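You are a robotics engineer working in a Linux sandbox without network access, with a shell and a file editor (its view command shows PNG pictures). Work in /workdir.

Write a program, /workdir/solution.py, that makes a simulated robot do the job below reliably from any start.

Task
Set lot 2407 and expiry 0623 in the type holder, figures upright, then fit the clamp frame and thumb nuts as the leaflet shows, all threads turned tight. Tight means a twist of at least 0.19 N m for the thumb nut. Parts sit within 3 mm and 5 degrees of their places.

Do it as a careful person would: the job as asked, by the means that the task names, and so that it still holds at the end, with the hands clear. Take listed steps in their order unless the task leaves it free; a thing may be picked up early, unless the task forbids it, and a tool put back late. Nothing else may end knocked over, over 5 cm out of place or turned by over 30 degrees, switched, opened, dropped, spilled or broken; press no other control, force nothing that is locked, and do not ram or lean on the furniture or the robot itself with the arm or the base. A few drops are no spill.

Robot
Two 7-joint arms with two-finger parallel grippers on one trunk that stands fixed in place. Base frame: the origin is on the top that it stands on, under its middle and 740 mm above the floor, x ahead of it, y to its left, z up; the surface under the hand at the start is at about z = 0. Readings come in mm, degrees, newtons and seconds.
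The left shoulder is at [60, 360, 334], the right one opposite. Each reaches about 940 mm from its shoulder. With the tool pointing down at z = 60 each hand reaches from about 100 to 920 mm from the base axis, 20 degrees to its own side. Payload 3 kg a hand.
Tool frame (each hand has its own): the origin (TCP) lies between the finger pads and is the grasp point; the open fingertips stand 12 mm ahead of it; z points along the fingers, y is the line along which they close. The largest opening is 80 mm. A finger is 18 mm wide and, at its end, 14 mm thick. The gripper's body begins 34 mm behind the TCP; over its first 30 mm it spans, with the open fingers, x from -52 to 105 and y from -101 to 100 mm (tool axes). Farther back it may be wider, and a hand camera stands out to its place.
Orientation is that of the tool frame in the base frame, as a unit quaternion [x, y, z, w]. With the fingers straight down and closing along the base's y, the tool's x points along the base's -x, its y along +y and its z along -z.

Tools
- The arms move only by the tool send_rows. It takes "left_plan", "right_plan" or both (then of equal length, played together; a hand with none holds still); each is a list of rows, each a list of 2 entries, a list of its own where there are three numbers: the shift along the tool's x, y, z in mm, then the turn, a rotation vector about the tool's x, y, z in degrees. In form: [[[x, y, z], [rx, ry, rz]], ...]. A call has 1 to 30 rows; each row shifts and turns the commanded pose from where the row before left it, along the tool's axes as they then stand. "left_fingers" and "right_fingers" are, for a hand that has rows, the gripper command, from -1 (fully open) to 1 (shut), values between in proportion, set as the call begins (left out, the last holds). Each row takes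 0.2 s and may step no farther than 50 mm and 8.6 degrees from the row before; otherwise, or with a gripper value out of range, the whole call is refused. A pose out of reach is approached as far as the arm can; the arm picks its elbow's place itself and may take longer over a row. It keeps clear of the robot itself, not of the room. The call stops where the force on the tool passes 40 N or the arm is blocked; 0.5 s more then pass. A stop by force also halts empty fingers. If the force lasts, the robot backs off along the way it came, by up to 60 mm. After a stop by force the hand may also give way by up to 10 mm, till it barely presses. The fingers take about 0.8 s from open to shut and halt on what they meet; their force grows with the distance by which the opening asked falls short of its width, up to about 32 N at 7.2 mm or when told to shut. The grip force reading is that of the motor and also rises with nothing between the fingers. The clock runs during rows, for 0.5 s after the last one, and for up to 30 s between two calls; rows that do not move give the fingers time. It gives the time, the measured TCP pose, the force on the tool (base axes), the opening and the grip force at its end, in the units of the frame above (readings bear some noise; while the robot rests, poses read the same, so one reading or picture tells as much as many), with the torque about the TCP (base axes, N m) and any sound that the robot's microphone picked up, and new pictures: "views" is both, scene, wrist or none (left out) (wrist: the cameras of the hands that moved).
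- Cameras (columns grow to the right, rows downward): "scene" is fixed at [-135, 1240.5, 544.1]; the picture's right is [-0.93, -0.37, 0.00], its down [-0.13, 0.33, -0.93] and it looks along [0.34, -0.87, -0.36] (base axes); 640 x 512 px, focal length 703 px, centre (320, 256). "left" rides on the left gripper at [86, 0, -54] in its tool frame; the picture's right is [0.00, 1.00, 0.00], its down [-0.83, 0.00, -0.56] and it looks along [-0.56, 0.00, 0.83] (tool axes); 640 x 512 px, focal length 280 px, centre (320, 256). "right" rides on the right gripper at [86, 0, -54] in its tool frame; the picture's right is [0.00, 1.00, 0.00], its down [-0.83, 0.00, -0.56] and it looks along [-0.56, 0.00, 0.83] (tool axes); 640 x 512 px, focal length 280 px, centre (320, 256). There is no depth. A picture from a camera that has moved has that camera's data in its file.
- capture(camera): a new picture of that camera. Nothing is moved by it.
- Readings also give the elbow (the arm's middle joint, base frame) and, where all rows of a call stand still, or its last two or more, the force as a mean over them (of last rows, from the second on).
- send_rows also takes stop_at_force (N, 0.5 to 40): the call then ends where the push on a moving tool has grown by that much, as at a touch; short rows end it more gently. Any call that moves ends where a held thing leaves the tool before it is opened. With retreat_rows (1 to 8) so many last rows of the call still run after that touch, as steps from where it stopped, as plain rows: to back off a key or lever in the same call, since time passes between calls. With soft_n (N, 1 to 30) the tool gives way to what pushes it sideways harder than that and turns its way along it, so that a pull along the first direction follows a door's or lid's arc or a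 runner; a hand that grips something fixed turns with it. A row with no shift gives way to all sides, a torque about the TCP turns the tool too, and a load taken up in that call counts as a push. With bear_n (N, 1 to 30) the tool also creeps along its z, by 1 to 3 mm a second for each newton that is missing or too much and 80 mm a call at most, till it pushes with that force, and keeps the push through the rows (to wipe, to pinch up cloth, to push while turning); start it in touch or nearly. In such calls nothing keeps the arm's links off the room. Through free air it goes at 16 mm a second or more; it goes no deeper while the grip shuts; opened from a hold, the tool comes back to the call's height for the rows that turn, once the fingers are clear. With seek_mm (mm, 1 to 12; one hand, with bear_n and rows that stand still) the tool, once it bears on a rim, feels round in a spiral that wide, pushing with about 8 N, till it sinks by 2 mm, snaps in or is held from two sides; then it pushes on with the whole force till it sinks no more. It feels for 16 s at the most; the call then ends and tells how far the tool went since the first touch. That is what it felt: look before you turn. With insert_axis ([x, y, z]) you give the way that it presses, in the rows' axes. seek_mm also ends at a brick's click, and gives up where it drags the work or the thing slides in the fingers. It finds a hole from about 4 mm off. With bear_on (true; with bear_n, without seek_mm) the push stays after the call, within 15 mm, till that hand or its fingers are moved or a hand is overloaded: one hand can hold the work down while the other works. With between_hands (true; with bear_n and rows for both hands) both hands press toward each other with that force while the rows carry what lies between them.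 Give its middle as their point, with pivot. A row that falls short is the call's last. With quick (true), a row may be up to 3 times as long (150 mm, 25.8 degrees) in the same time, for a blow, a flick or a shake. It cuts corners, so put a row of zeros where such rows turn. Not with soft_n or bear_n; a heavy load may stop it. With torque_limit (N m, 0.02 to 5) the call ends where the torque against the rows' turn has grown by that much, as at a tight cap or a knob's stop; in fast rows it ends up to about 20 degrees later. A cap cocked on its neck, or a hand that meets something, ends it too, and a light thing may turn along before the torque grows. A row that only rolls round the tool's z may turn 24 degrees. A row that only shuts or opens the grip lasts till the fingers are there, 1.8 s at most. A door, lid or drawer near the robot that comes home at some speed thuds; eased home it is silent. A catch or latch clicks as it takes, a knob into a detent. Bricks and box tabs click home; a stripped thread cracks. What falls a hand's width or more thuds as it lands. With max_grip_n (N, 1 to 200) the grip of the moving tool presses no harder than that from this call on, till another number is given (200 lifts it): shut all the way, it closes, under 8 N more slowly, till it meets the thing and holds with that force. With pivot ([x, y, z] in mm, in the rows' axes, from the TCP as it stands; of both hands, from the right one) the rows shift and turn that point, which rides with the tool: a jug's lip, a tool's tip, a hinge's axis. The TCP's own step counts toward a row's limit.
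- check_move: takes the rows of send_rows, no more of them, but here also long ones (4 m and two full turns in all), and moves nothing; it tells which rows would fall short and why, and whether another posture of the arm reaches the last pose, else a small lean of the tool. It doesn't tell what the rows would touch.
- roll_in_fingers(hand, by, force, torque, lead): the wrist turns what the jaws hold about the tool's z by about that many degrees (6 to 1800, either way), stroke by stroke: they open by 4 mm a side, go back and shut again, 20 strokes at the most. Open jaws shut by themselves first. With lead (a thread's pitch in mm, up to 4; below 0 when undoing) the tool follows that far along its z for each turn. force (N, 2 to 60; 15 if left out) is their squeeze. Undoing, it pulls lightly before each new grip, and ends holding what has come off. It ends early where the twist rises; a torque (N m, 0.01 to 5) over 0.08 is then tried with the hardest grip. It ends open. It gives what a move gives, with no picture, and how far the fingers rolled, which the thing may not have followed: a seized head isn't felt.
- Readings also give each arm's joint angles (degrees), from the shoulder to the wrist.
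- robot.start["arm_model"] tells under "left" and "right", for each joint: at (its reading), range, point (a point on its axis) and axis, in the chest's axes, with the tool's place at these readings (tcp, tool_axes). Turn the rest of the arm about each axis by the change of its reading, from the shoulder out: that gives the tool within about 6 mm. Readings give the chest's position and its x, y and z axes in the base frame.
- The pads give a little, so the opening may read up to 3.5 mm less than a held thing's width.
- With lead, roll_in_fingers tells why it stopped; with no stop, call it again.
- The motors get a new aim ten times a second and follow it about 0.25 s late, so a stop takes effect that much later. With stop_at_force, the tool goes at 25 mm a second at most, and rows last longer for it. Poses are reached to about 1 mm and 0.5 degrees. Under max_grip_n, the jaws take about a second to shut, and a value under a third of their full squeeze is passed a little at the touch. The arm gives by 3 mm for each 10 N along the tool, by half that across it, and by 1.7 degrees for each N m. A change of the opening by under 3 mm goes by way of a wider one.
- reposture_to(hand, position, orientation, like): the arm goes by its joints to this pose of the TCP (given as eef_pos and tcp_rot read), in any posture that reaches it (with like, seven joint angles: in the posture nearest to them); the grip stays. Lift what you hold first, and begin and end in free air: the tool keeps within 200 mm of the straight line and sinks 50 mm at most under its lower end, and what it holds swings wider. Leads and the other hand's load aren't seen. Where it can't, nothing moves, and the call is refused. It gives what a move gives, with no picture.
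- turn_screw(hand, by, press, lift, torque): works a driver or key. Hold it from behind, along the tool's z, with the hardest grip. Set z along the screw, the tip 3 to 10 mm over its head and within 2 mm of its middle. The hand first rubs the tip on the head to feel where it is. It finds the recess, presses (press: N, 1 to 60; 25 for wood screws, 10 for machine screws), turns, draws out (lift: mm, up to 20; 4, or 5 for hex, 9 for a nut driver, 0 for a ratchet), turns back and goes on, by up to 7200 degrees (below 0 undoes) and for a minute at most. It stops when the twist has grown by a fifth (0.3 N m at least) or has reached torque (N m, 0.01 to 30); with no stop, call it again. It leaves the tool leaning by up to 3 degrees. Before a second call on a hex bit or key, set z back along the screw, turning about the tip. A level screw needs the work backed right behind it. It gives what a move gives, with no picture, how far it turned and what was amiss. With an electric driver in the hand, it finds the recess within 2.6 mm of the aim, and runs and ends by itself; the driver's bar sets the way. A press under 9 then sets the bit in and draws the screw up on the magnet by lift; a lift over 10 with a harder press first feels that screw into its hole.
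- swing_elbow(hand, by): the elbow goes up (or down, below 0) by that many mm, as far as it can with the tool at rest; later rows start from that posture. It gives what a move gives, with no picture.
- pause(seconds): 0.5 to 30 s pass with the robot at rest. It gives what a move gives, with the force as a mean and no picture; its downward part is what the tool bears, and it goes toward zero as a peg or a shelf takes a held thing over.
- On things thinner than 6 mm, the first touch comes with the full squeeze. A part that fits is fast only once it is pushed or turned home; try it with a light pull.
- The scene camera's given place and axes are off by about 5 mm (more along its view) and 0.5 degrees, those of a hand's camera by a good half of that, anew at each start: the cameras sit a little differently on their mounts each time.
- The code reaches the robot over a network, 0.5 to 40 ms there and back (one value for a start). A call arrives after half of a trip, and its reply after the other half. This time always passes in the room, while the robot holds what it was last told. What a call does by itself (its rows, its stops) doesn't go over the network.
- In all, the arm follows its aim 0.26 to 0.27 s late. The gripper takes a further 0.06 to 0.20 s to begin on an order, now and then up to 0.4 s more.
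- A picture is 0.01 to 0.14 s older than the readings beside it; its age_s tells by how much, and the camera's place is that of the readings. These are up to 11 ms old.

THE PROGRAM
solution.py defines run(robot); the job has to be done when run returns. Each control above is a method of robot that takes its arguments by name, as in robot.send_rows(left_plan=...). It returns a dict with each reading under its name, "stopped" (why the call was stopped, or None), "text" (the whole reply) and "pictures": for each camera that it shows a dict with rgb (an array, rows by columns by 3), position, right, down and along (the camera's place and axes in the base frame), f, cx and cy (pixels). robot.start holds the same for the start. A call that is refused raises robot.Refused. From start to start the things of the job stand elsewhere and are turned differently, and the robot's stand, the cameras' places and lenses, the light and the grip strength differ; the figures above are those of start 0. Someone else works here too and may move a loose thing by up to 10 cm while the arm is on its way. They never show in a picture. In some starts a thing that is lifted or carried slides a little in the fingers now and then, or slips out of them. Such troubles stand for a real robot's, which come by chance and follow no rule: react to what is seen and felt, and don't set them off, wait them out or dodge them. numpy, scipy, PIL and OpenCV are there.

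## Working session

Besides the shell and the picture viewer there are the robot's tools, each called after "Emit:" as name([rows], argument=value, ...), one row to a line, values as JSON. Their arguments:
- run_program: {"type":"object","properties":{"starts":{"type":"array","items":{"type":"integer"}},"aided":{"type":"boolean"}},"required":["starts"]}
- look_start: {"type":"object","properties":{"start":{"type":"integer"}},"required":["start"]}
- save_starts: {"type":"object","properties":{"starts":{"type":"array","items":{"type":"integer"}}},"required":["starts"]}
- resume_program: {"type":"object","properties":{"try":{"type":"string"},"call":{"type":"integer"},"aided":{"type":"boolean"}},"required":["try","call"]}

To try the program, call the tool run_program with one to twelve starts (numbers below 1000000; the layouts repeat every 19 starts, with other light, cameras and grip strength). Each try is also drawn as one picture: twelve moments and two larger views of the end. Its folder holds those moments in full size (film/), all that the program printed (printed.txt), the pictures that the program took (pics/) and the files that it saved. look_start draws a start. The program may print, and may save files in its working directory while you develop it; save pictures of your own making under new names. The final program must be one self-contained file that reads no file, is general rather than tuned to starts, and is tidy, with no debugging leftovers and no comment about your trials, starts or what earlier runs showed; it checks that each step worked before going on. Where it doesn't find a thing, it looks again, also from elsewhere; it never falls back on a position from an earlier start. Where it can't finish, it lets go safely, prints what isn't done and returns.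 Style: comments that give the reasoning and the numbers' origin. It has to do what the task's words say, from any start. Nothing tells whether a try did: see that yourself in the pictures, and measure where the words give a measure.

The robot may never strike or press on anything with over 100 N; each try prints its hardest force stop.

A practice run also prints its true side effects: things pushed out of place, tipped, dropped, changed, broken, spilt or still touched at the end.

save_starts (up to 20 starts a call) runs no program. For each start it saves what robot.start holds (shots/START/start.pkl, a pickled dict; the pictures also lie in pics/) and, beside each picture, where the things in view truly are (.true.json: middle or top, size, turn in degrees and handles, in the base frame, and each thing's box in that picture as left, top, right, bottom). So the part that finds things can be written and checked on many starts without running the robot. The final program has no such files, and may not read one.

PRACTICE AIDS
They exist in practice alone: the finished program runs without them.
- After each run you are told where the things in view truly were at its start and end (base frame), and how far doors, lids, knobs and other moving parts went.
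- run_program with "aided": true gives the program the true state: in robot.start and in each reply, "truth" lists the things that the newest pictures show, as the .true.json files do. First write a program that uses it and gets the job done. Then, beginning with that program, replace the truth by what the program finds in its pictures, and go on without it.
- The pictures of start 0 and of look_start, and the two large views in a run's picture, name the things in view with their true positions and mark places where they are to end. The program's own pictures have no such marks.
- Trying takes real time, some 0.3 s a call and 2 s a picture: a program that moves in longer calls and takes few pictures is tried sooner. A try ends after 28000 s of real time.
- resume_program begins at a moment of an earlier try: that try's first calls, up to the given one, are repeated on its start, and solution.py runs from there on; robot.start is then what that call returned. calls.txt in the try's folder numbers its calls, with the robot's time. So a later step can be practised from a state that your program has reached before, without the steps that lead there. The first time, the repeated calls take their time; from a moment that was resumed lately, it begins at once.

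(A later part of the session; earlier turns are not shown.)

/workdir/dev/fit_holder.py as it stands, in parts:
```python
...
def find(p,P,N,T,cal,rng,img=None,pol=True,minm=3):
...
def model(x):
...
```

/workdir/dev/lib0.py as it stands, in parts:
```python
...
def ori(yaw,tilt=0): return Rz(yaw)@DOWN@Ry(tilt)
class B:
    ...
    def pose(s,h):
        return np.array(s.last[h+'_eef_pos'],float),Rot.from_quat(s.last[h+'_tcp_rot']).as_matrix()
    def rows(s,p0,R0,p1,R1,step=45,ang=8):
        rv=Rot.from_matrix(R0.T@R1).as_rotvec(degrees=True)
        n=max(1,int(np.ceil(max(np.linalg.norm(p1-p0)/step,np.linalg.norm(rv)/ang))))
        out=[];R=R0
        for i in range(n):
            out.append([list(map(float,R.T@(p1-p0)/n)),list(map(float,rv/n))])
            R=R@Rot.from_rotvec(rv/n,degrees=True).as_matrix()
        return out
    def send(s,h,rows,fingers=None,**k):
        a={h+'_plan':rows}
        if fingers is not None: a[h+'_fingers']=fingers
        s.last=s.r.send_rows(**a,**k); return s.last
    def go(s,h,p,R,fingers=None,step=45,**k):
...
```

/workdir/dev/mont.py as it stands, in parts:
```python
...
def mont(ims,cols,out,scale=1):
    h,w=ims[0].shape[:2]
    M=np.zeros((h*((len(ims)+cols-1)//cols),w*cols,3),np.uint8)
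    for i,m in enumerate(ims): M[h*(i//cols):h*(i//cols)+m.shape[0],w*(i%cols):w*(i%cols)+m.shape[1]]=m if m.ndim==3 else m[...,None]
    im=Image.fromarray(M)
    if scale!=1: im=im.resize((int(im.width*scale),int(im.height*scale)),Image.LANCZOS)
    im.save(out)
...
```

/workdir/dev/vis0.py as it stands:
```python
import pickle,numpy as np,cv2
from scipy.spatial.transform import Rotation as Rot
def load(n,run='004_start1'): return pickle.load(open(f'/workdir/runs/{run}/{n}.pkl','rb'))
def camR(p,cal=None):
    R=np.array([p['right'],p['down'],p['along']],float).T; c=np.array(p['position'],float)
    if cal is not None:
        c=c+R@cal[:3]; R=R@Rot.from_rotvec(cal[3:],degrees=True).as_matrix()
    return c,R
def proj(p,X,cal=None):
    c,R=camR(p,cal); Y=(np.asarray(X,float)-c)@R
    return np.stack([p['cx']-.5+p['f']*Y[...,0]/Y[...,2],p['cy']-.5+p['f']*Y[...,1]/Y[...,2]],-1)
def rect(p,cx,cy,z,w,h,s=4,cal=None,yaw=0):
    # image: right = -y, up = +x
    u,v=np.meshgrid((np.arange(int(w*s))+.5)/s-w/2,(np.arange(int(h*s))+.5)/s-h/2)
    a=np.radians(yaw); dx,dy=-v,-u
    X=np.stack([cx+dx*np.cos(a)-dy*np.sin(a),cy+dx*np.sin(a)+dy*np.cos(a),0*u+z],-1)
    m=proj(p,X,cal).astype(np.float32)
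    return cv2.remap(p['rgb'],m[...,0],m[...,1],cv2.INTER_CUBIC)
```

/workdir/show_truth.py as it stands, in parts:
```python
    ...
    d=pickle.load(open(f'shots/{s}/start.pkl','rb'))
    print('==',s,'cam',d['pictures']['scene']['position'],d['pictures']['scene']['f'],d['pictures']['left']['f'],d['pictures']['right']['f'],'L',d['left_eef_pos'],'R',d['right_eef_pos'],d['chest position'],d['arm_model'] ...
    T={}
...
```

```bash
cd /workdir/dev; python3 -c "
from vis0 import *; from mont import mont
def crop(p,u,v,r,s=400): 
    a=p['rgb'][max(0,v-r):v+r,max(0,u-r):u+r].astype(float); a=(a/255)**.7*300
    return cv2.resize(a.clip(0,255).astype(np.uint8),(s,s),interpolation=cv2.INTER_CUBIC)
def at(p,X,r):
    u,v=proj(p,X).astype(int); return crop(p,u,v,r)
ims=[crop(load('g-1'),185,375,60),crop(load('g0.45'),320,375,80),crop(load('g1'),320,375,80),at(load('n1','005_start1'),[193,-185,9],55),at(load('n0'),[193,-185,9],50),at(load('t2'),[401,-36,14],55),at(load('t3'),[401,-36,14],55),at(load('h8','005_start1'),[260,-168,42],50)]
mont(ims,4,'../pics/a.png')
"
cat > cmp.py <<'E'
from fit_holder import *
np.set_printoptions(suppress=True,linewidth=200)
pics=[load(f'h{i}','005_start1') for i in range(9)]
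x=np.load('cal1.npy'); P,N,T=model(x)
for mode in (0,1):
  if mode:
    c,R=camR(pics[0]); t,Rt=pics[0]['tcp']; off=(c-t)@Rt; M=Rt.T@R
    for p in pics:
        t,Rt=p['tcp']; p['position']=t+Rt@off; p['right'],p['down'],p['along']=(Rt@M).T
  for rng in (6,4,2):
    P,N,T=model(x); obs=[(p,)+find(p,P,N,T,x[10:],rng) for p in pics]
    def res(x,split=False):
        P,_,_=model(x)
        r=[((proj(p,P[ok],x[10:])-q[ok])*m[ok]).sum(1) for p,q,m,ok in obs]
        return r if split else np.concatenate(r+[x[10:13]/2,x[13:]/.3])
    x=least_squares(res,x,loss='cauchy',f_scale=.5).x
  print(x.round(2),[round(float(np.median(abs(r))),2) for r in res(x,True)])
  for p,q,m,ok in obs:
    def r1(d):
        y=x.copy(); y[:4]+=d; P,_,_=model(y); return ((proj(p,P[ok],x[10:])-q[ok])*m[ok]).sum(1)
    s=least_squares(r1,np.zeros(4),loss='cauchy',f_scale=.5); print('  ',s.x.round(2),np.median(abs(s.fun)).round(2))
E
python3 cmp.py
```

```text
[260.16 -48.31   0.04  32.59  19.    15.47   7.47  11.44 132.79  17.94  -1.67   2.49   3.03   0.05  -0.1   -0.27] [0.15, 0.31, 0.21, 0.15, 0.21, 0.41, 0.48, 0.14, 0.31]
   [-0.08 -0.02  0.06  0.31] 0.14
   [-0.15  0.12 -0.02  0.03] 0.2
   [-0.38 -0.16  0.09  0.26] 0.14
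   [ 0.07  0.12  0.02 -0.06] 0.13
   [0.07 0.02 0.01 0.09] 0.19
   [ 0.32  0.18 -0.05 -0.13] 0.1
   [ 0.03 -0.15  0.1  -0.07] 0.26
   [ 0.03 -0.04 -0.05 -0.02] 0.14
   [-0.24 -0.09 -0.01 -0.03] 0.15
[259.95 -49.93   0.03  31.67  18.99  15.5    7.46  11.45 132.79  17.91  -3.69   1.3    3.82  -0.    -0.1   -0.25] [0.44, 0.2, 0.16, 0.17, 0.13, 0.1, 0.24, 0.12, 0.15]
   [-0.22 -0.44  0.04 -0.  ] 0.13
   [-0.03  0.09 -0.   -0.05] 0.21
   [ 0.14 -0.   -0.02  0.03] 0.17
   [-0.05  0.11  0.01  0.13] 0.13
   [ 0.06 -0.01  0.    0.05] 0.16
   [0.03 0.03 0.06 0.11] 0.1
   [ 0.23 -0.02  0.18 -0.11] 0.25
   [ 0.03 -0.08 -0.06  0.  ] 0.15
   [-0.05 -0.01  0.08 -0.01] 0.16
```

View /workdir/pics/a.png

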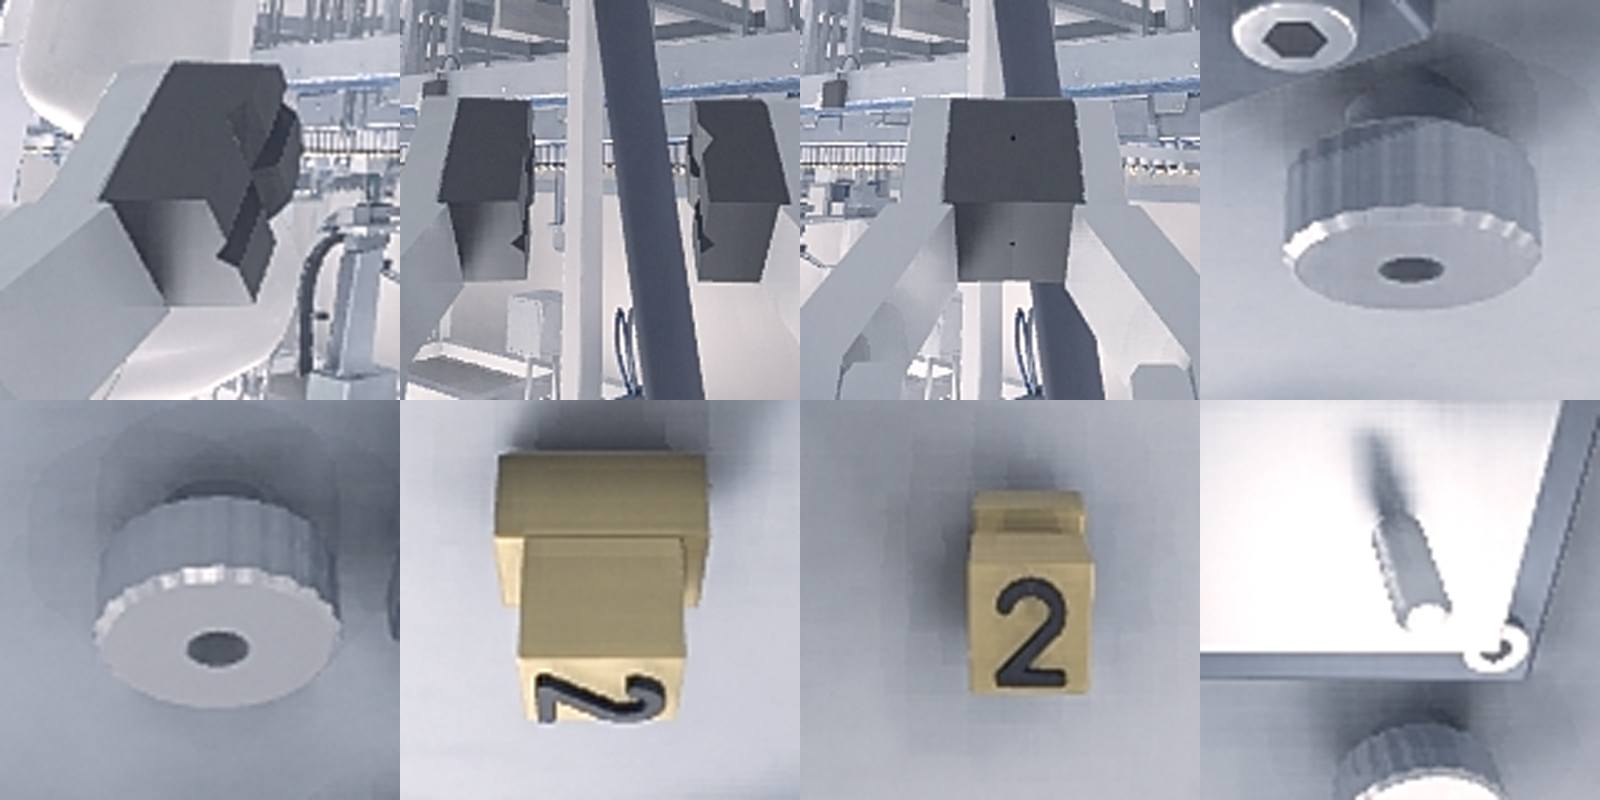

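```bash
cd /workdir/dev; cat > meas.py <<'E'
from fit_holder import *
import glob,re
np.set_printoptions(suppress=True,linewidth=200)
def R_(a,d): return Rot.from_euler(a,d,degrees=True).as_matrix()
def fk(j):
    R=R_('z',j[0])@R_('y',j[1])@R_('z',j[2]); E=np.array([60,-360,334.])+R@[82.5,0,316]; R=R@R_('y',j[3]); W=E+R@[-82.5,0,384]; R=R@R_('z',j[4])@R_('y',j[5]); return W+R@[-88,0,207],R@R_('z',j[6])
for s in (0,3,7):
    d=pickle.load(open(f'../shots/{s}/start.pkl','rb'))
    for h,m in(('right',1),('left',-1)): print(s,h,(fk(d[h+'_joint angles'])[0]*[1,m,1]-d[h+'_eef_pos']).round(1),end=' ')
    print()
print(fk([33.8,5.4,21.7,150.3,-5.0,24.8,-30.2])[0]-[299.9,-0.2,119.8], fk([-45.6,-22.7,97.5,171.2,81.1,52.9,-176.1])[0]-[192.6,-182.4,52.5])
p0=load('h0','005_start1'); c,R=camR(p0,np.array([-3.69,1.3,3.82,0,-.1,-.25])); t,Rt=p0['tcp']; off=(c-t)@Rt; M=Rt.T@R
print('mount',off,M)
def L(n,run='005_start1'):
    p=load(n,run); t,Rt=p['tcp']; p['position']=t+Rt@off; p['right'],p['down'],p['along']=(Rt@M).T; return p
def back(p,u,v,axis,val):
    c,R=camR(p); d=R@[(u+.5-320)/280,(v+.5-256)/280,1]; return c+d*(val-c[axis])/d[axis]
def box(c,h,yaw=0):
    V=np.array([[x,y,z] for x in(-1,1) for y in(-1,1) for z in(-1,1)])*h@R_('z',yaw).T+c
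    return [(V[i],V[j]) for i in range(8) for j in range(i) if bin(i^j).count('1')==1]
def circ(c,r,n=24):
    a=np.linspace(0,2*np.pi,n+1); V=np.stack([r*np.cos(a),r*np.sin(a),0*a],1)+c; return list(zip(V[:-1],V[1:]))
def draw(p,segs,X=None,r=None,s=500):
    u,v=(320,256) if X is None else proj(p,X).astype(int); r=r or 320
    k=s/(2*r); A=np.array([[k,0,-k*(u-r)],[0,k,-k*(v-r)]])
    im=cv2.warpAffine(((p['rgb']/255.)**.7*290).clip(0,255).astype(np.uint8),A,(s,s),flags=cv2.INTER_CUBIC)
    for a,b in segs:
        q=proj(p,[a,b])@A[:,:2].T+A[:,2]; cv2.line(im,tuple((q[0]*16).astype(int)),tuple((q[1]*16).astype(int)),(255,0,0),1,cv2.LINE_AA,4)
    return im
if __name__=='__main__':
    H=np.array([260,-50,0.])
    hs=box(H+[-14,0,4],[42,150,4])+box(H+[0,0,20],[18,133,12])
    st=sum([circ(H+[0,s*120,z],3,12) for s in(-1,1) for z in(32,52)],[])
    ty=box([401,-36,6],[7,11,6],144)+box([401,-36,20],[7,9,8],144)
    nut=sum([circ([193,-185,z],r) for z,r in((0,7),(7,13),(18,13),(18,3))],[])
    F=np.array([423,-334,0.]);Rf=R_('z',5)
    fr=box(F+[0,0,18],[18,133,4],5)+sum([box(F+Rf@[0,s*44,22],[9.5,37,0],5)+circ(F+Rf@[0,s*120,22],3.5,12) for s in(-1,1)],[])+box(F+[0,0,7],[28,70,7],5)
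    g=L('g-1','004_start1'); t,Rt=g['tcp']
    fg=[(t+Rt@a,t+Rt@b) for a,b in box([0,47,3],[9,7,9])+box([0,53,-20],[10.5,13,14])+box([0,0,-50],[20,100,16])]
    ims=[draw(L('h8'),hs+st,H+[0,-125,30],150),draw(L('h6'),hs+st,H+[0,120,30],110),draw(L('n1'),nut+hs+st,[193,-185,9],110),draw(L('t2','004_start1'),ty,[401,-36,14],55),draw(L('f0','004_start1'),fr,F,230),draw(g,fg,t+Rt@[0,55,-15],130)]
    mont(ims,3,'../pics/a.png')
E
python3 meas.py
```

```text
0 right [0.4 0.2 0.1] 0 left [ 0.1 -0.4  0.1] 
3 right [ 0.  -0.4 -0.2] 3 left [0.4 0.7 0.4] 
7 right [-0.2  0.2  0. ] 7 left [-0.1  0.2 -0.3] 
[0.11037829 0.33544435 0.23430396] [-0.27875668  0.32770481  0.10693227]
mount [ 82.773856  -1.591146 -52.077716] [[ 0.00242087 -0.82609515 -0.56360194]
 [ 0.99998843  0.00436331 -0.00204532]
 [ 0.00410097 -0.56359062  0.82609625]]
```

View /workdir/pics/a.png

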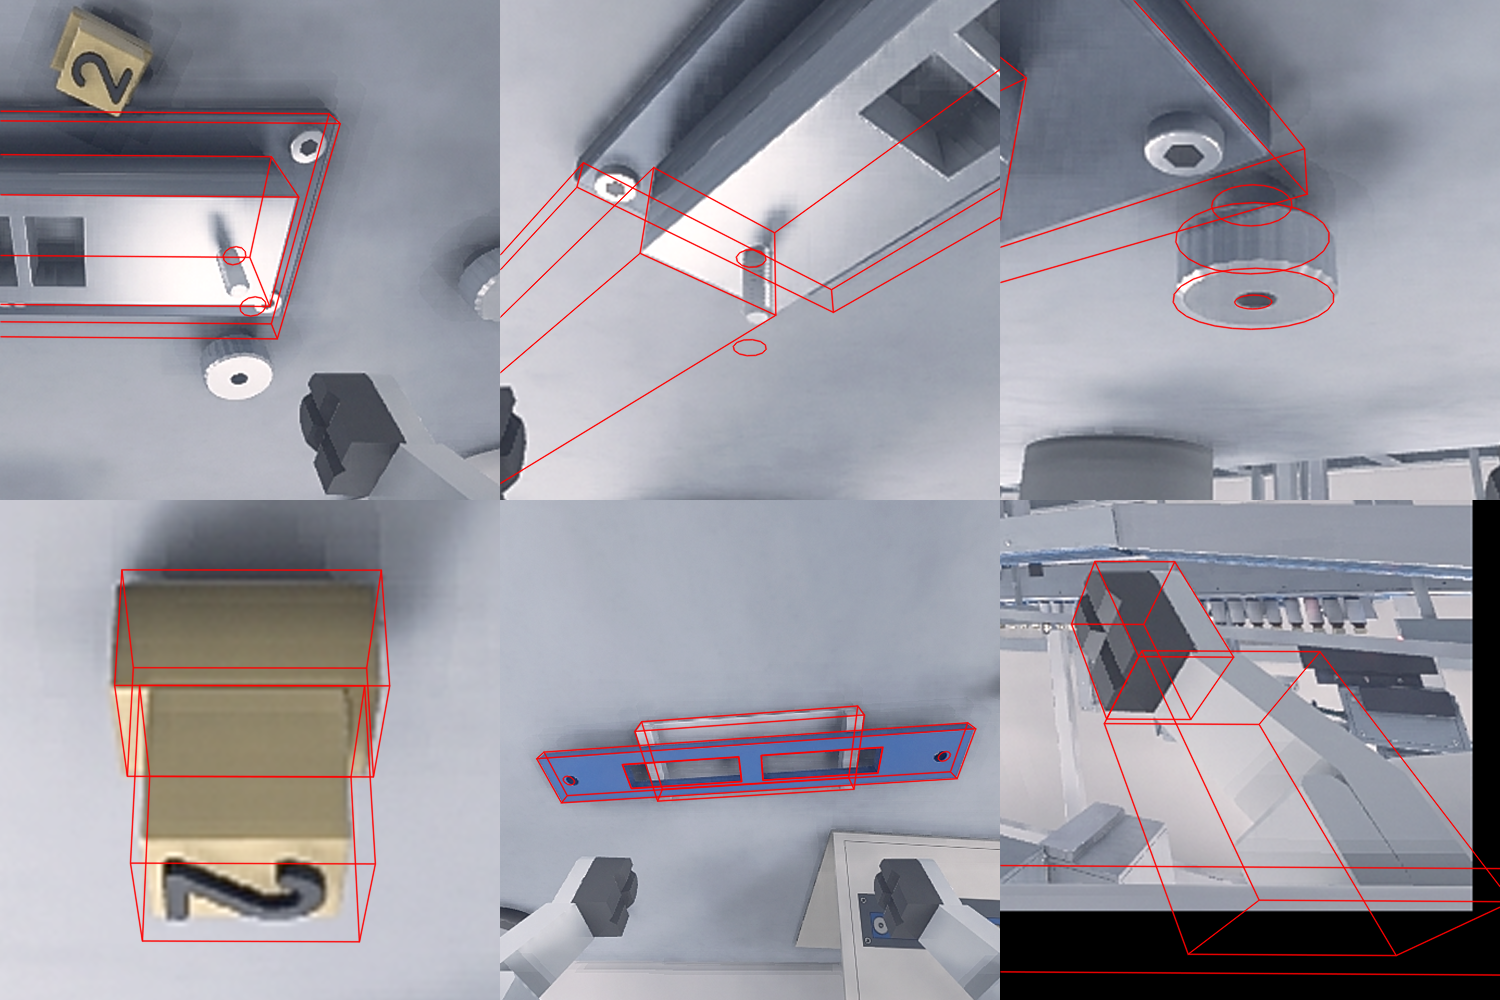

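```bash
cd /workdir; cat dev/lib0.py > solution.py; cat >> solution.py <<'E'
import re
def run(robot):
    b=B(robot)
    Z=[[0,0,0],[0,0,0]]
    out=[]
    b.go('left',[450,470,200],ori(-90),fingers=0.5)
    for tilt,z0 in ((-35,32),(-39,36),(50,30),(56,36),(62,42)):
        R=ori(-90,tilt)
        b.go('left',[450,470,70],R); b.go('left',[450,470,z0],R,step=10); b.send('left',[Z]*2)
        r=b.go('left',[450,470,z0-29],R,step=1,stop_at_force=2)
        out.append(('TILT',tilt,r['left_eef_pos'],r['left_ft_force'],r['left_wrist_torque'],r['stopped'] and r['stopped'][:80]))
        b.go('left',[450,470,70],R)
    b.go('left',[450,470,200],ori(-90))
    b.last=robot.reposture_to(hand='left',position=[330,640,380],orientation=list(Rot.from_matrix(ori(45)).as_quat()),like=[-45,-30,0,140,0,70,0])
    out.append(b.last['left_joint angles'])
    b.go('right',[400,-200,300],ori(0),fingers=0.3)
    b.go('right',[300,0,200],ori(90))
    def chk(h,pts,R):
        p0,R0=b.pose(h); rows=[]
        for p in pts:
            rows.append([list(map(float,R0.T@(np.array(p)-p0))),list(map(float,Rot.from_matrix(R0.T@R).as_rotvec(degrees=True)))]); p0,R0=np.array(p),R
        t=robot.check_move(**{h+'_plan':rows})['text']
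        m=re.search(r'row (\d+): (.*?); short by ([\d.]+) mm',t)
        if not m: return t[:40]
        k=int(m[1])-1; d=np.array(pts[k],float)-(pts[k-1] if k else b.pose(h)[0])
        return k,m[2][-14:],list(map(int,np.array(pts[k])-d/np.linalg.norm(d)*float(m[3])))
    for yaw in (0,90,179):
        for z in (15,50,100,200):
            out.append(('mast',yaw,z,chk('right',[[280,0,z],[0,0,z]],ori(yaw))))
        for x in (100,140):
            out.append(('mast down',yaw,x,chk('right',[[280,0,250],[x,0,250],[x,0,10]],ori(yaw))))
    for yaw in (0,90,179):
        for z in (15,100):
            out.append(('lbase',yaw,z,chk('right',[[330,300,z],[60,300,z]],ori(yaw)),chk('right',[[330,360,z],[60,360,z]],ori(yaw)),chk('right',[[250,100,z],[130,150,z],[130,360,z]],ori(yaw))))
    for o in out: print('#',o)
E
```

```text
(no output)
```

Emit:
run_program(starts=[1], aided=true)

```text
start 1: the program ran to its end; ended at 59 s after 66 calls; force stops 0; side effects: none; picture: runs/006_start1/film.png
truly, at the start (base frame, mm): figure two type middle [305.0, -134.0, 14.0], turned -25.0 degrees; figure four type middle [269.0, 295.0, 14.0], turned 26.0 degrees; figure zero type middle [467.0, 305.0, 14.0], turned -146.0 degrees; figure seven type middle [456.0, -66.0, 14.0], turned 83.0 degrees; figure zero type middle [467.0, 186.0, 14.0], turned -168.0 degrees; figure six type middle [322.0, -30.0, 14.0], turned 10.0 degrees; figure two type middle [401.0, -36.0, 14.0], turned 144.0 degrees; figure three type middle [369.0, -168.0, 14.0], turned 25.0 degrees; blue clamp frame middle [423.0, -334.0, 18.0], turned -85.0 degrees; thumb nut middle [235.0, -270.0, 9.0], turned -27.0 degrees; thumb nut middle [193.0, -185.0, 9.0], turned -150.0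 degrees; code leaflet middle [606.0, -64.0, 133.0], turned -94.0 degrees; figure one type middle [390.0, 241.0, 22.0], turned -90.0 degrees; type board middle [365.0, 225.0, 7.0], turned -90.0 degrees; figure eight type middle [340.0, 145.0, 22.0], turned -90.0 degrees; figure five type middle [340.0, 241.0, 22.0], turned -90.0 degrees
truly, at the end (base frame, mm): figure four type middle [269.0, 295.0, 14.0], turned 26.0 degrees; figure zero type middle [467.0, 305.0, 14.0], turned -146.0 degrees; figure seven type middle [456.0, -66.0, 14.0], turned 83.0 degrees; figure zero type middle [467.0, 186.0, 14.0], turned -168.0 degrees; figure six type middle [322.0, -30.0, 14.0], turned 10.0 degrees; figure two type middle [401.0, -36.0, 14.0], turned 144.0 degrees; thumb nut middle [235.0, -270.0, 9.0], turned -27.0 degrees; thumb nut middle [193.0, -185.0, 9.0], turned -150.0 degrees; figure eight type middle [340.0, 145.0, 22.0], turned -90.0 degrees; figure five type middle [340.0, 241.0, 22.0], turned -90.0 degrees; type board middle [365.0, 225.0, 7.0], turned -90.0 degrees; figure one type middle [390.0, 241.0, 22.0], turned -90.0 degrees; code leaflet middle [606.0, -64.0, 133.0], turned -94.0 degrees
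4], [0.03, -0.01, 0.01], 'stopped in row 16 (left hand): the force on the tool changed by as much as was a')
# ('TILT', 50, [449.4, 469.5, 14.6], [-0.3, -0.6, 1.0], [0.0, -0.02, -0.03], 'stopped in row 18 (left hand): the force on the tool changed by as much as was a')
# ('TILT', 56, [450.0, 470.3, 18.3], [0.0, 0.4, 0.5], [-0.05, 0.01, -0.01], 'stopped in row 19 (left hand): the force on the tool changed by as much as was a')
# ('TILT', 62, [449.9, 468.7, 24.8], [0.4, -0.6, 1.0], [-0.04, 0.01, 0.01], 'stopped in row 20 (left hand): the force on the tool changed by as much as was a')
# [-44.2, -30.0, -1.5, 141.2, -1.0, 69.0, -0.2]
# ('mast', 0, 15, (1, "e robot's body", [143, 0, 15]))
# ('mast', 0, 50, (1, "e robot's body", [126, 0, 50]))
# ('mast', 0, 100, (1, "e robot's body", [116, 0, 100]))
# ('mast', 0, 200, (1, "e robot's body", [93, 0, 200]))
# ('mast down', 0, 100, (2, "e robot's body", [100, 0, 165]))
# ('mast down', 0, 140, (2, "e robot's body", [140, 0, 24]))
# ('mast', 90, 15, (1, "e robot's body", [144, 0, 15]))
# ('mast', 90, 50, (1, "e robot's body", [134, 0, 50]))
# ('mast', 90, 100, (1, "e robot's body", [110, 0, 100]))
# ('mast', 90, 200, (1, "e robot's body", [86, 0, 200]))
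# ('mast down', 90, 100, (2, "e robot's body", [100, 0, 149]))
# ('mast down', 90, 140, (2, "e robot's body", [140, 0, 17]))
# ('mast', 179, 15, (1, "e robot's body", [87, 0, 15]))
# ('mast', 179, 50, (1, "e robot's body", [77, 0, 50]))
# ('mast', 179, 100, (1, "e robot's body", [62, 0, 100]))
# ('mast', 179, 200, (1, "e robot's body", [42, 0, 200]))
# ('mast down', 179, 100, 'every row is in reach')
# ('mast down', 179, 140, 'every row is in reach')
# ('lbase', 0, 15, (1, "e robot's body", [259, 300, 15]), (1, ' the other arm', [272, 360, 15]), (2, "e robot's body", [130, 169, 15]))
# ('lbase', 0, 100, (1, ' the other arm', [272, 300, 100]), (1, ' the other arm', [328, 360, 100]), (2, "e robot's body", [130, 170, 100]))
# ('lbase', 90, 15, (1, "e robot's body", [252, 300, 15]), (1, "e robot's body", [262, 360, 15]), (2, "e robot's body", [130, 217, 15]))
# ('lbase', 90, 100, (1, ' the other arm', [261, 300, 100]), (1, ' the other arm', [308, 360, 100]), (2, ' the other arm', [130, 183, 100]))
# ('lbase', 179, 15, (1, "e robot's body", [207, 300, 15]), (1, "e robot's body", [212, 360, 15]), (2, "e robot's body", [130, 169, 15]))
# ('lbase', 179, 100, (1, ' the other arm', [242, 300, 100]), (1, ' the other arm', [315, 360, 100]), (2, "e robot's body", [130, 170, 100]))
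```

```bash
cd /workdir/runs/006_start1; grep "^#" printed.txt | head -12| cut -c1-200
```

```text
# ('TILT', -35, [447.7, 469.3, 15.3], [-0.6, -0.9, 0.8], [0.08, -0.02, -0.01], 'stopped in row 18 (left hand): the force on the tool changed by as much as was a')
# ('TILT', -39, [449.2, 470.2, 22.0], [-0.2, 0.1, 0.4], [0.03, -0.01, 0.01], 'stopped in row 16 (left hand): the force on the tool changed by as much as was a')
# ('TILT', 50, [449.4, 469.5, 14.6], [-0.3, -0.6, 1.0], [0.0, -0.02, -0.03], 'stopped in row 18 (left hand): the force on the tool changed by as much as was a')
# ('TILT', 56, [450.0, 470.3, 18.3], [0.0, 0.4, 0.5], [-0.05, 0.01, -0.01], 'stopped in row 19 (left hand): the force on the tool changed by as much as was a')
# ('TILT', 62, [449.9, 468.7, 24.8], [0.4, -0.6, 1.0], [-0.04, 0.01, 0.01], 'stopped in row 20 (left hand): the force on the tool changed by as much as was a')
# [-44.2, -30.0, -1.5, 141.2, -1.0, 69.0, -0.2]
# ('mast', 0, 15, (1, "e robot's body", [143, 0, 15]))
# ('mast', 0, 50, (1, "e robot's body", [126, 0, 50]))
# ('mast', 0, 100, (1, "e robot's body", [116, 0, 100]))
# ('mast', 0, 200, (1, "e robot's body", [93, 0, 200]))
# ('mast down', 0, 100, (2, "e robot's body", [100, 0, 165]))
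# ('mast down', 0, 140, (2, "e robot's body", [140, 0, 24]))
```

```bash
mkdir -p /workdir/src; cd /workdir; cat > src/10_geometry.py <<'E'
# ---------------------------------------------------------------------------
# Geometry. Millimetres and degrees, in the base frame unless said otherwise.
# ---------------------------------------------------------------------------

X, Y, Z = np.eye(3)


def vec(*values):
    return np.array(values, float)


def rot(axis, degrees):
    """Rotation matrices about a coordinate axis (0, 1, 2); takes arrays of angles."""
    a = np.radians(np.asarray(degrees, float))
    i, j, k = axis, (axis + 1) % 3, (axis + 2) % 3
    R = np.zeros(a.shape + (3, 3))
    R[..., i, i] = 1
    R[..., j, j] = R[..., k, k] = np.cos(a)
    R[..., k, j] = np.sin(a)
    R[..., j, k] = -np.sin(a)
    return R


def turn(rotvec):
    return Rotation.from_rotvec(rotvec, degrees=True).as_matrix()


def rotvec(R):
    return Rotation.from_matrix(R).as_rotvec(degrees=True)


def apply(R, v):
    return (R @ np.asarray(v, float)[..., None])[..., 0]


def flip(R):
    return np.swapaxes(R, -1, -2)


def wrap(degrees):
    return (degrees + 180) % 360 - 180


def unit(v):
    return v / np.maximum(norm(v, axis=-1, keepdims=True), 1e-9)


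def heading(v):
    return np.degrees(np.arctan2(v[1], v[0]))


def angle_between(a, b):
    return np.degrees(np.arccos(np.clip(unit(a) @ unit(b), -1, 1)))


def down(yaw, lean=0):
    """Tool pointing down. Yaw 0 closes along the base's y; a positive lean lifts the camera."""
    return rot(2, yaw) @ np.diag([-1.0, 1.0, -1.0]) @ rot(1, lean)


class Pose:
    """A place and an orientation; a @ b chains them, a(points) carries points."""

    def __init__(self, p, R=None):
        self.p = np.array(p, float)
        self.R = np.eye(3) if R is None else np.array(R, float)

    def __matmul__(self, other):
        return Pose(self(other.p), self.R @ other.R)

    def __call__(self, points):
        return np.asarray(points, float) @ self.R.T + self.p

    def inverse(self):
        return Pose(-self.R.T @ self.p, self.R.T)

    def shifted(self, by):
        return Pose(self.p + by, self.R)

    def nudged(self, step):
        """Shifted by step[:3] and turned about its own origin by step[3:], in base axes."""
        return Pose(self.p + step[:3], turn(step[3:]) @ self.R)

    @property
    def yaw(self):
        return heading(self.R[:, 0])


def flat_pose(x, y, z, yaw):
    return Pose((x, y, z), rot(2, yaw))


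class Boxes:
    """A set of oriented boxes: centres c, axes R and half sizes h."""

    def __init__(self, c, R, h):
        self.c, self.R, self.h = c, R, h

    @staticmethod
    def spanning(*spans):
        """From rows of (x0, x1, y0, y1, z0, z1)."""
        s = np.array(spans, float).reshape(-1, 3, 2)
        return Boxes(s.mean(2), np.tile(np.eye(3), (len(s), 1, 1)), abs(s[..., 1] - s[..., 0]) / 2)

    @staticmethod
    def join(sets):
        return Boxes(*(np.concatenate([getattr(b, k) for b in sets]) for k in 'cRh'))

    def at(self, pose):
        return Boxes(pose(self.c), pose.R @ self.R, self.h)

    def corners(self):
        signs = np.array(list(product((-1, 1), repeat=3)))
        return (self.c[:, None] + (signs * self.h[:, None]) @ flip(self.R)).reshape(-1, 3)

    def distance(self, points):
        """Signed distance of points (..., 3) to each box: (..., boxes)."""
        d = abs(np.einsum('...bi,bij->...bj', points[..., None, :] - self.c, self.R)) - self.h
        return norm(np.maximum(d, 0), axis=-1) + np.minimum(d.max(-1), 0)

    def gap(self, p, R, other, reach=40.0):
        """Least gap, up to reach, between `other` and these boxes carried to each of n poses.

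        The widest of the 15 separating axes of two boxes never overstates their distance.
        """
        c = p[:, None] + self.c @ flip(R)
        n, a, b = np.nonzero(other.distance(c) - norm(self.h, axis=1)[:, None] < reach)
        A, B = flip(R[n] @ self.R[a]), flip(other.R[b])
        axes = np.concatenate([A, B, np.cross(A[:, :, None], B[:, None]).reshape(-1, 9, 3)], 1)
        length = norm(axes, axis=-1)
        apart = (abs(apply(axes, c[n, a] - other.c[b])) - apply(abs(axes @ flip(A)), self.h[a])
                 - apply(abs(axes @ flip(B)), other.h[b]))
        apart = np.where(length > 1e-3, apart / np.maximum(length, 1e-3), -np.inf)
        least = np.full(len(p), reach)
        np.minimum.at(least, n, apart.max(1, initial=-np.inf))
        return least

    def blocks(self, start, ends, margin=0.0):
        """Whether the sight lines from one point to each of `ends` pass through any box."""
        o = np.einsum('bi,bij->bj', start - self.c, self.R)
        d = np.einsum('ni,bij->nbj', ends - start, self.R)
        d = np.where(abs(d) < 1e-9, 1e-9, d)
        t0, t1 = (-self.h - margin - o) / d, (self.h + margin - o) / d
        enter, leave = np.minimum(t0, t1).max(-1), np.maximum(t0, t1).min(-1)
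        return ((enter < leave) & (enter < 1) & (leave > 0)).any(1)


E
cat > src/20_arms.py <<'E'
# ---------------------------------------------------------------------------
# The arms: kinematics and what they take up.
# ---------------------------------------------------------------------------

HANDS = ('left', 'right')
SIDE = {'left': 1.0, 'right': -1.0}

# Link lengths and joint ranges are those of robot.start["arm_model"]. They are written for the
# right arm; in its joint readings the left arm is the mirror image.
SHOULDER = vec(60, -360, 334)
UPPER_ARM, FOREARM, WRIST_TO_TCP = vec(82.5, 0, 316), vec(-82.5, 0, 384), vec(-88, 0, 207)
JOINT_LOW = vec(-164, -99, -164, 6, -164, -33, -209)
JOINT_HIGH = vec(164, 99, 164, 174, 164, 179, 119)
# Leaning back with the hand 700 mm up, an idle arm leaves the whole table to the other one.
PARKED = vec(25, -55, 0, 125, 0, 75, 25)

FINGERTIP = 12.0  # the fingertips stand this far ahead of the TCP
FINGER_HALF_WIDTH = 9.0
OPEN = 80.0

# The camera mast between the arms, as balls (centre, radius), sized by where check_move halts.
MAST = [((-27, 0, z), 40) for z in (20, 45, 70, 95)] + [((-62, 0, z), 24) for z in range(140, 1100, 40)]
# The robot itself refuses to come nearer than about 30 mm to its own body.
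SELF_GAP, SELF_GAP_EASY = 22.0, 55.0


def mirror(hand):
    return np.diag([1.0, -SIDE[hand], 1.0])


def hand_boxes(opening):
    """The gripper in its tool frame: the data sheet's spans, split up where the hand is hollow."""
    spans = [(-32, 32, -101, 101, -100, -34),  # palm
             (-52, -32, -101, 101, -70, -41),  # its back
             (72, 105, -18, 18, -80, -43),  # camera
             (72, 105, -18, 18, -80, -56),
             (32, 80, -12, 12, -100, -58),  # camera stalk
             (-46, 46, -46, 46, -150, -100)]  # flange
    spans[2] = (72, 92, -18, 18, -80, -46)
    for s in (-1, 1):
        inner = s * opening / 2
        spans += [(-9, 9, inner, inner + 14 * s, -2, FINGERTIP),
                  (-10, 10, inner, inner + 20 * s, -16, -2),
                  (-11, 11, inner, inner + 27 * s, -34, -16)]
    return Boxes.spanning(*spans)


# Balls round the links: (link, centre in that link's frame, radius), from the base outward.
LINK_BALLS = ([(0, (0, 0, z), 73) for z in (-314, -274, -234)] + [(0, (-80, 0, -290), 85)]
              + [(0, (0, 0, z), 68) for z in (-190, -140, -90)]
              + [(1, (0, y, 0), 68) for y in (-65, 0, 65)]
              + [(2, c, 64) for c in ((0, 0, 110), (0, 0, 190), (30, 0, 270))]
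              + [(3, (0, y, 0), 62) for y in (-55, 55)]
              + [(3, (-82.5, 0, z), 62) for z in (90, 160)]
              + [(4, (0, 0, -140), 68), (4, (0, 0, -70), 72), (4, (0, 0, 0), 72)]
              + [(5, (-88, 0, z), 54) for z in (-10, 50)])
BALL_RADII = vec(*(r for _, _, r in LINK_BALLS))
LOWER_BALLS = np.array([link <= 2 for link, _, _ in LINK_BALLS])
MOVING_BALLS = np.array([link >= 2 for link, _, _ in LINK_BALLS])
WRIST_BALLS = np.array([link >= 4 for link, _, _ in LINK_BALLS])


def forward(hand, q):
    """TCP places, tool orientations and link ball centres for joint readings (..., 7)."""
    R1 = rot(2, q[..., 0])
    R2 = R1 @ rot(1, q[..., 1]) @ rot(2, q[..., 2])
    elbow = SHOULDER + apply(R2, UPPER_ARM)
    R3 = R2 @ rot(1, q[..., 3])
    wrist = elbow + apply(R3, FOREARM)
    R4 = R3 @ rot(2, q[..., 4])
    R5 = R4 @ rot(1, q[..., 5])
    links = [(SHOULDER, np.broadcast_to(np.eye(3), R1.shape)), (SHOULDER, R1), (SHOULDER, R2),
             (elbow, R3), (wrist, R4), (wrist, R5)]
    balls = np.stack([links[k][0] + apply(links[k][1], c) for k, c, _ in LINK_BALLS], -2)
    M = mirror(hand)
    return (wrist + apply(R5, WRIST_TO_TCP)) @ M, M @ R5 @ rot(2, q[..., 6]) @ M, balls @ M


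def postures(hand, pose):
    """The joint readings that reach a tool pose, in closed form for every 2 degrees of joint 7."""
    M = mirror(hand)
    j7 = np.arange(JOINT_LOW[6] + 2, JOINT_HIGH[6] - 1, 2)
    R5 = M @ pose.R @ M @ rot(2, -j7)
    reach = M @ pose.p - apply(R5, WRIST_TO_TCP) - SHOULDER
    # The distance from shoulder to wrist fixes the elbow's bend.
    cosine = ((reach ** 2).sum(1) - UPPER_ARM @ UPPER_ARM - FOREARM @ FOREARM) / (2 * norm(UPPER_ARM) * norm(FOREARM))
    j4 = np.degrees(np.arccos(np.clip(cosine, -1, 1))) + angle_between(UPPER_ARM, FOREARM)
    # The same line, seen from the forearm and from the wrist, fixes joints 5 and 6.
    seen3, seen5 = apply(rot(1, -j4), UPPER_ARM) + FOREARM, apply(flip(R5), reach)
    ratio = seen3[:, 2] / np.hypot(seen5[:, 0], seen5[:, 2])
    found = []
    for branch in (-1, 1):
        j6 = wrap(np.degrees(branch * np.arccos(np.clip(ratio, -1, 1)) - np.arctan2(seen5[:, 0], seen5[:, 2])))
        j5 = wrap(heading(seen3.T) - heading(apply(rot(1, j6), seen5).T))
        R2 = R5 @ rot(1, -j6) @ rot(2, -j5) @ rot(1, -j4)
        for s in (-1, 1):
            j1, j3 = heading(s * R2[:, :2, 2].T), heading((-s * R2[:, 2, 0], s * R2[:, 2, 1]))
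            j2 = s * np.degrees(np.arccos(np.clip(R2[:, 2, 2], -1, 1)))
            found.append(np.stack([j1, j2, j3, j4, j5, j6, j7], 1)[(abs(cosine) < 1) & (abs(ratio) < 1)])
    q = np.concatenate(found)
    return q[((q > JOINT_LOW + 2) & (q < JOINT_HIGH - 2)).all(1)]


def strain(q):
    """How awkward postures are: near a joint's end, nearly stretched, or swung far round."""
    room = np.minimum(q - JOINT_LOW, JOINT_HIGH - q) / vec(25, 25, 25, 10, 25, 20, 20)
    return (3 * (np.maximum(1 - room, 0) ** 2).sum(-1) + (np.maximum(55 - q[..., 3], 0) / 15) ** 2
            + 0.5 * ((q[..., [0, 2, 4]] / 100) ** 2).sum(-1))


def self_gap(hand, q, other_q):
    """Least gap of an arm, in n postures, to its own lower links, the mast and the other arm."""
    p, R, balls = forward(hand, q)
    other_p, _, other_balls = forward(other_hand(hand), other_q)
    fixed = np.vstack([other_balls, other_p, [c for c, _ in MAST]])
    fixed_radii = np.concatenate([BALL_RADII, [120], [r for _, r in MAST]])
    lower, lower_radii = balls[:, LOWER_BALLS], BALL_RADII[LOWER_BALLS]
    gaps = [norm(balls[:, MOVING_BALLS, None] - fixed, axis=-1) - BALL_RADII[MOVING_BALLS, None] - fixed_radii,
            norm(balls[:, WRIST_BALLS, None] - lower[:, None], axis=-1) - BALL_RADII[WRIST_BALLS, None] - lower_radii]
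    gripper = hand_boxes(30)
    for centres, radii in ((fixed, fixed_radii), (lower, lower_radii)):
        gaps.append(gripper.distance((centres - p[:, None]) @ R) - radii[:, None])
    return np.min([g.min((1, 2)) for g in gaps], 0)


def other_hand(hand):
    return 'left' if hand == 'right' else 'right'


E
python3 - <<'E'
s=open('/workdir/src/20_arms.py').read()
s=s.replace("""             (72, 105, -18, 18, -80, -43),  # camera
             (72, 105, -18, 18, -80, -56),
""","""             (72, 88, -18, 18, -80, -46),  # camera, in two steps as it sits aslant
             (72, 105, -18, 18, -80, -55),
""").replace("    spans[2] = (72, 92, -18, 18, -80, -46)\n","")
open('/workdir/src/20_arms.py','w').write(s)
E
cat > src/00_head.py <<'E'
"""Set lot 2407 and expiry 0623 in the type holder, fit the clamp frame and tighten the thumb nuts."""

from itertools import product

import cv2
import numpy as np
from numpy.linalg import norm
from scipy import ndimage
from scipy.optimize import least_squares
from scipy.spatial.transform import Rotation

E
cat src/00_head.py src/10_geometry.py src/20_arms.py > dev/core.py; cd dev; python3 -c "
from core import *
import time
np.set_printoptions(suppress=True,precision=1,linewidth=200)
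for h,p,R in [('right',(300,0,120),down(90)),('left',(170,505,25),down(233,30)),('left',(170,505,25),down(53,30)),('right',(235,-270,15),down(0)),('right',(168,313,25),down(160,40)),('right',(168,313,25),down(160,50)),('right',(207,300,15),down(179)),('right',(252,300,15),down(90)),('right',(143,0,15),down(0)),('right',(87,0,15),down(179)),('right',(116,0,100),down(0)),('right',(93,0,200),down(0)),('right',(130,217,15),down(90))]:
    t=time.time(); q=postures(h,Pose(p,R)); t1=time.time()
    if not len(q): print(h,p,'none'); continue
    P,Rr,_=forward(h,q); g=self_gap(h,q,PARKED); c=strain(q)+np.maximum(0,55-g)/20; k=c.argmin()
    print(h,p,len(q),abs(P-p).max().round(3),abs(Rr-R).max().round(3),q[k],g[k].round(0),c[k].round(2),round(t1-t,3),round(time.time()-t1,3))
print(forward('left',PARKED)[0])
"
```

```text
right (300, 0, 120) 94 0.0 0.0 [ 26.5   5.7  28.6 150.3  -6.5  24.8 -29. ] 143.0 0.08 0.001 0.029
left (170, 505, 25) none
left (170, 505, 25) 92 0.0 0.0 [ 47.5  58.6 -68.1 164.8  74.4  71.5 -49. ] 48.0 0.98 0.001 0.018
right (235, -270, 15) 81 0.0 0.0 [ 55.1  18.2  -7.7 164.1 132.8   3.3 -85. ] 28.0 2.41 0.001 0.016
right (168, 313, 25) 52 0.0 0.0 [ 81.2  58.6  11.9  76.  -51.   71.9 -43. ] -104.0 8.41 0.001 0.01
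right (168, 313, 25) 47 0.0 0.0 [ 83.6  63.6  13.2  69.4 -57.8  82.2 -41. ] -102.0 8.39 0.001 0.009
right (207, 300, 15) 59 0.0 0.0 [ 59.4  51.4  20.1  93.5 -24.9  39.6 -87. ] 23.0 1.83 0.001 0.012
right (252, 300, 15) 56 0.0 0.0 [ 57.3  52.7  18.9  90.4 -23.2  40.8  -3. ] 18.0 2.04 0.001 0.01
right (143, 0, 15) 144 0.0 0.0 [ 65.5  20.5   4.7 156.6 -29.2   3.3  99. ] 25.0 1.76 0.001 0.032
right (87, 0, 15) 129 0.0 0.0 [ 69.7  20.5   6.7 156.8 -40.1   3.6 -63. ] 22.0 1.98 0.001 0.026
right (116, 0, 100) 54 0.0 0.0 [ 12.6   0.8  67.9 162.5  -2.6  17.2  83. ] 31.0 1.44 0.001 0.01
right (93, 0, 200) 72 0.0 0.0 [ 54.9 -22.5  33.  161.   19.1  39.7  71. ] 26.0 1.67 0.001 0.013
right (130, 217, 15) 76 0.0 0.0 [ 60.   40.2  21.3 116.5 -29.5  28.4  13. ] 18.0 2.1 0.001 0.015
[342.7 228.2 672.6]
```

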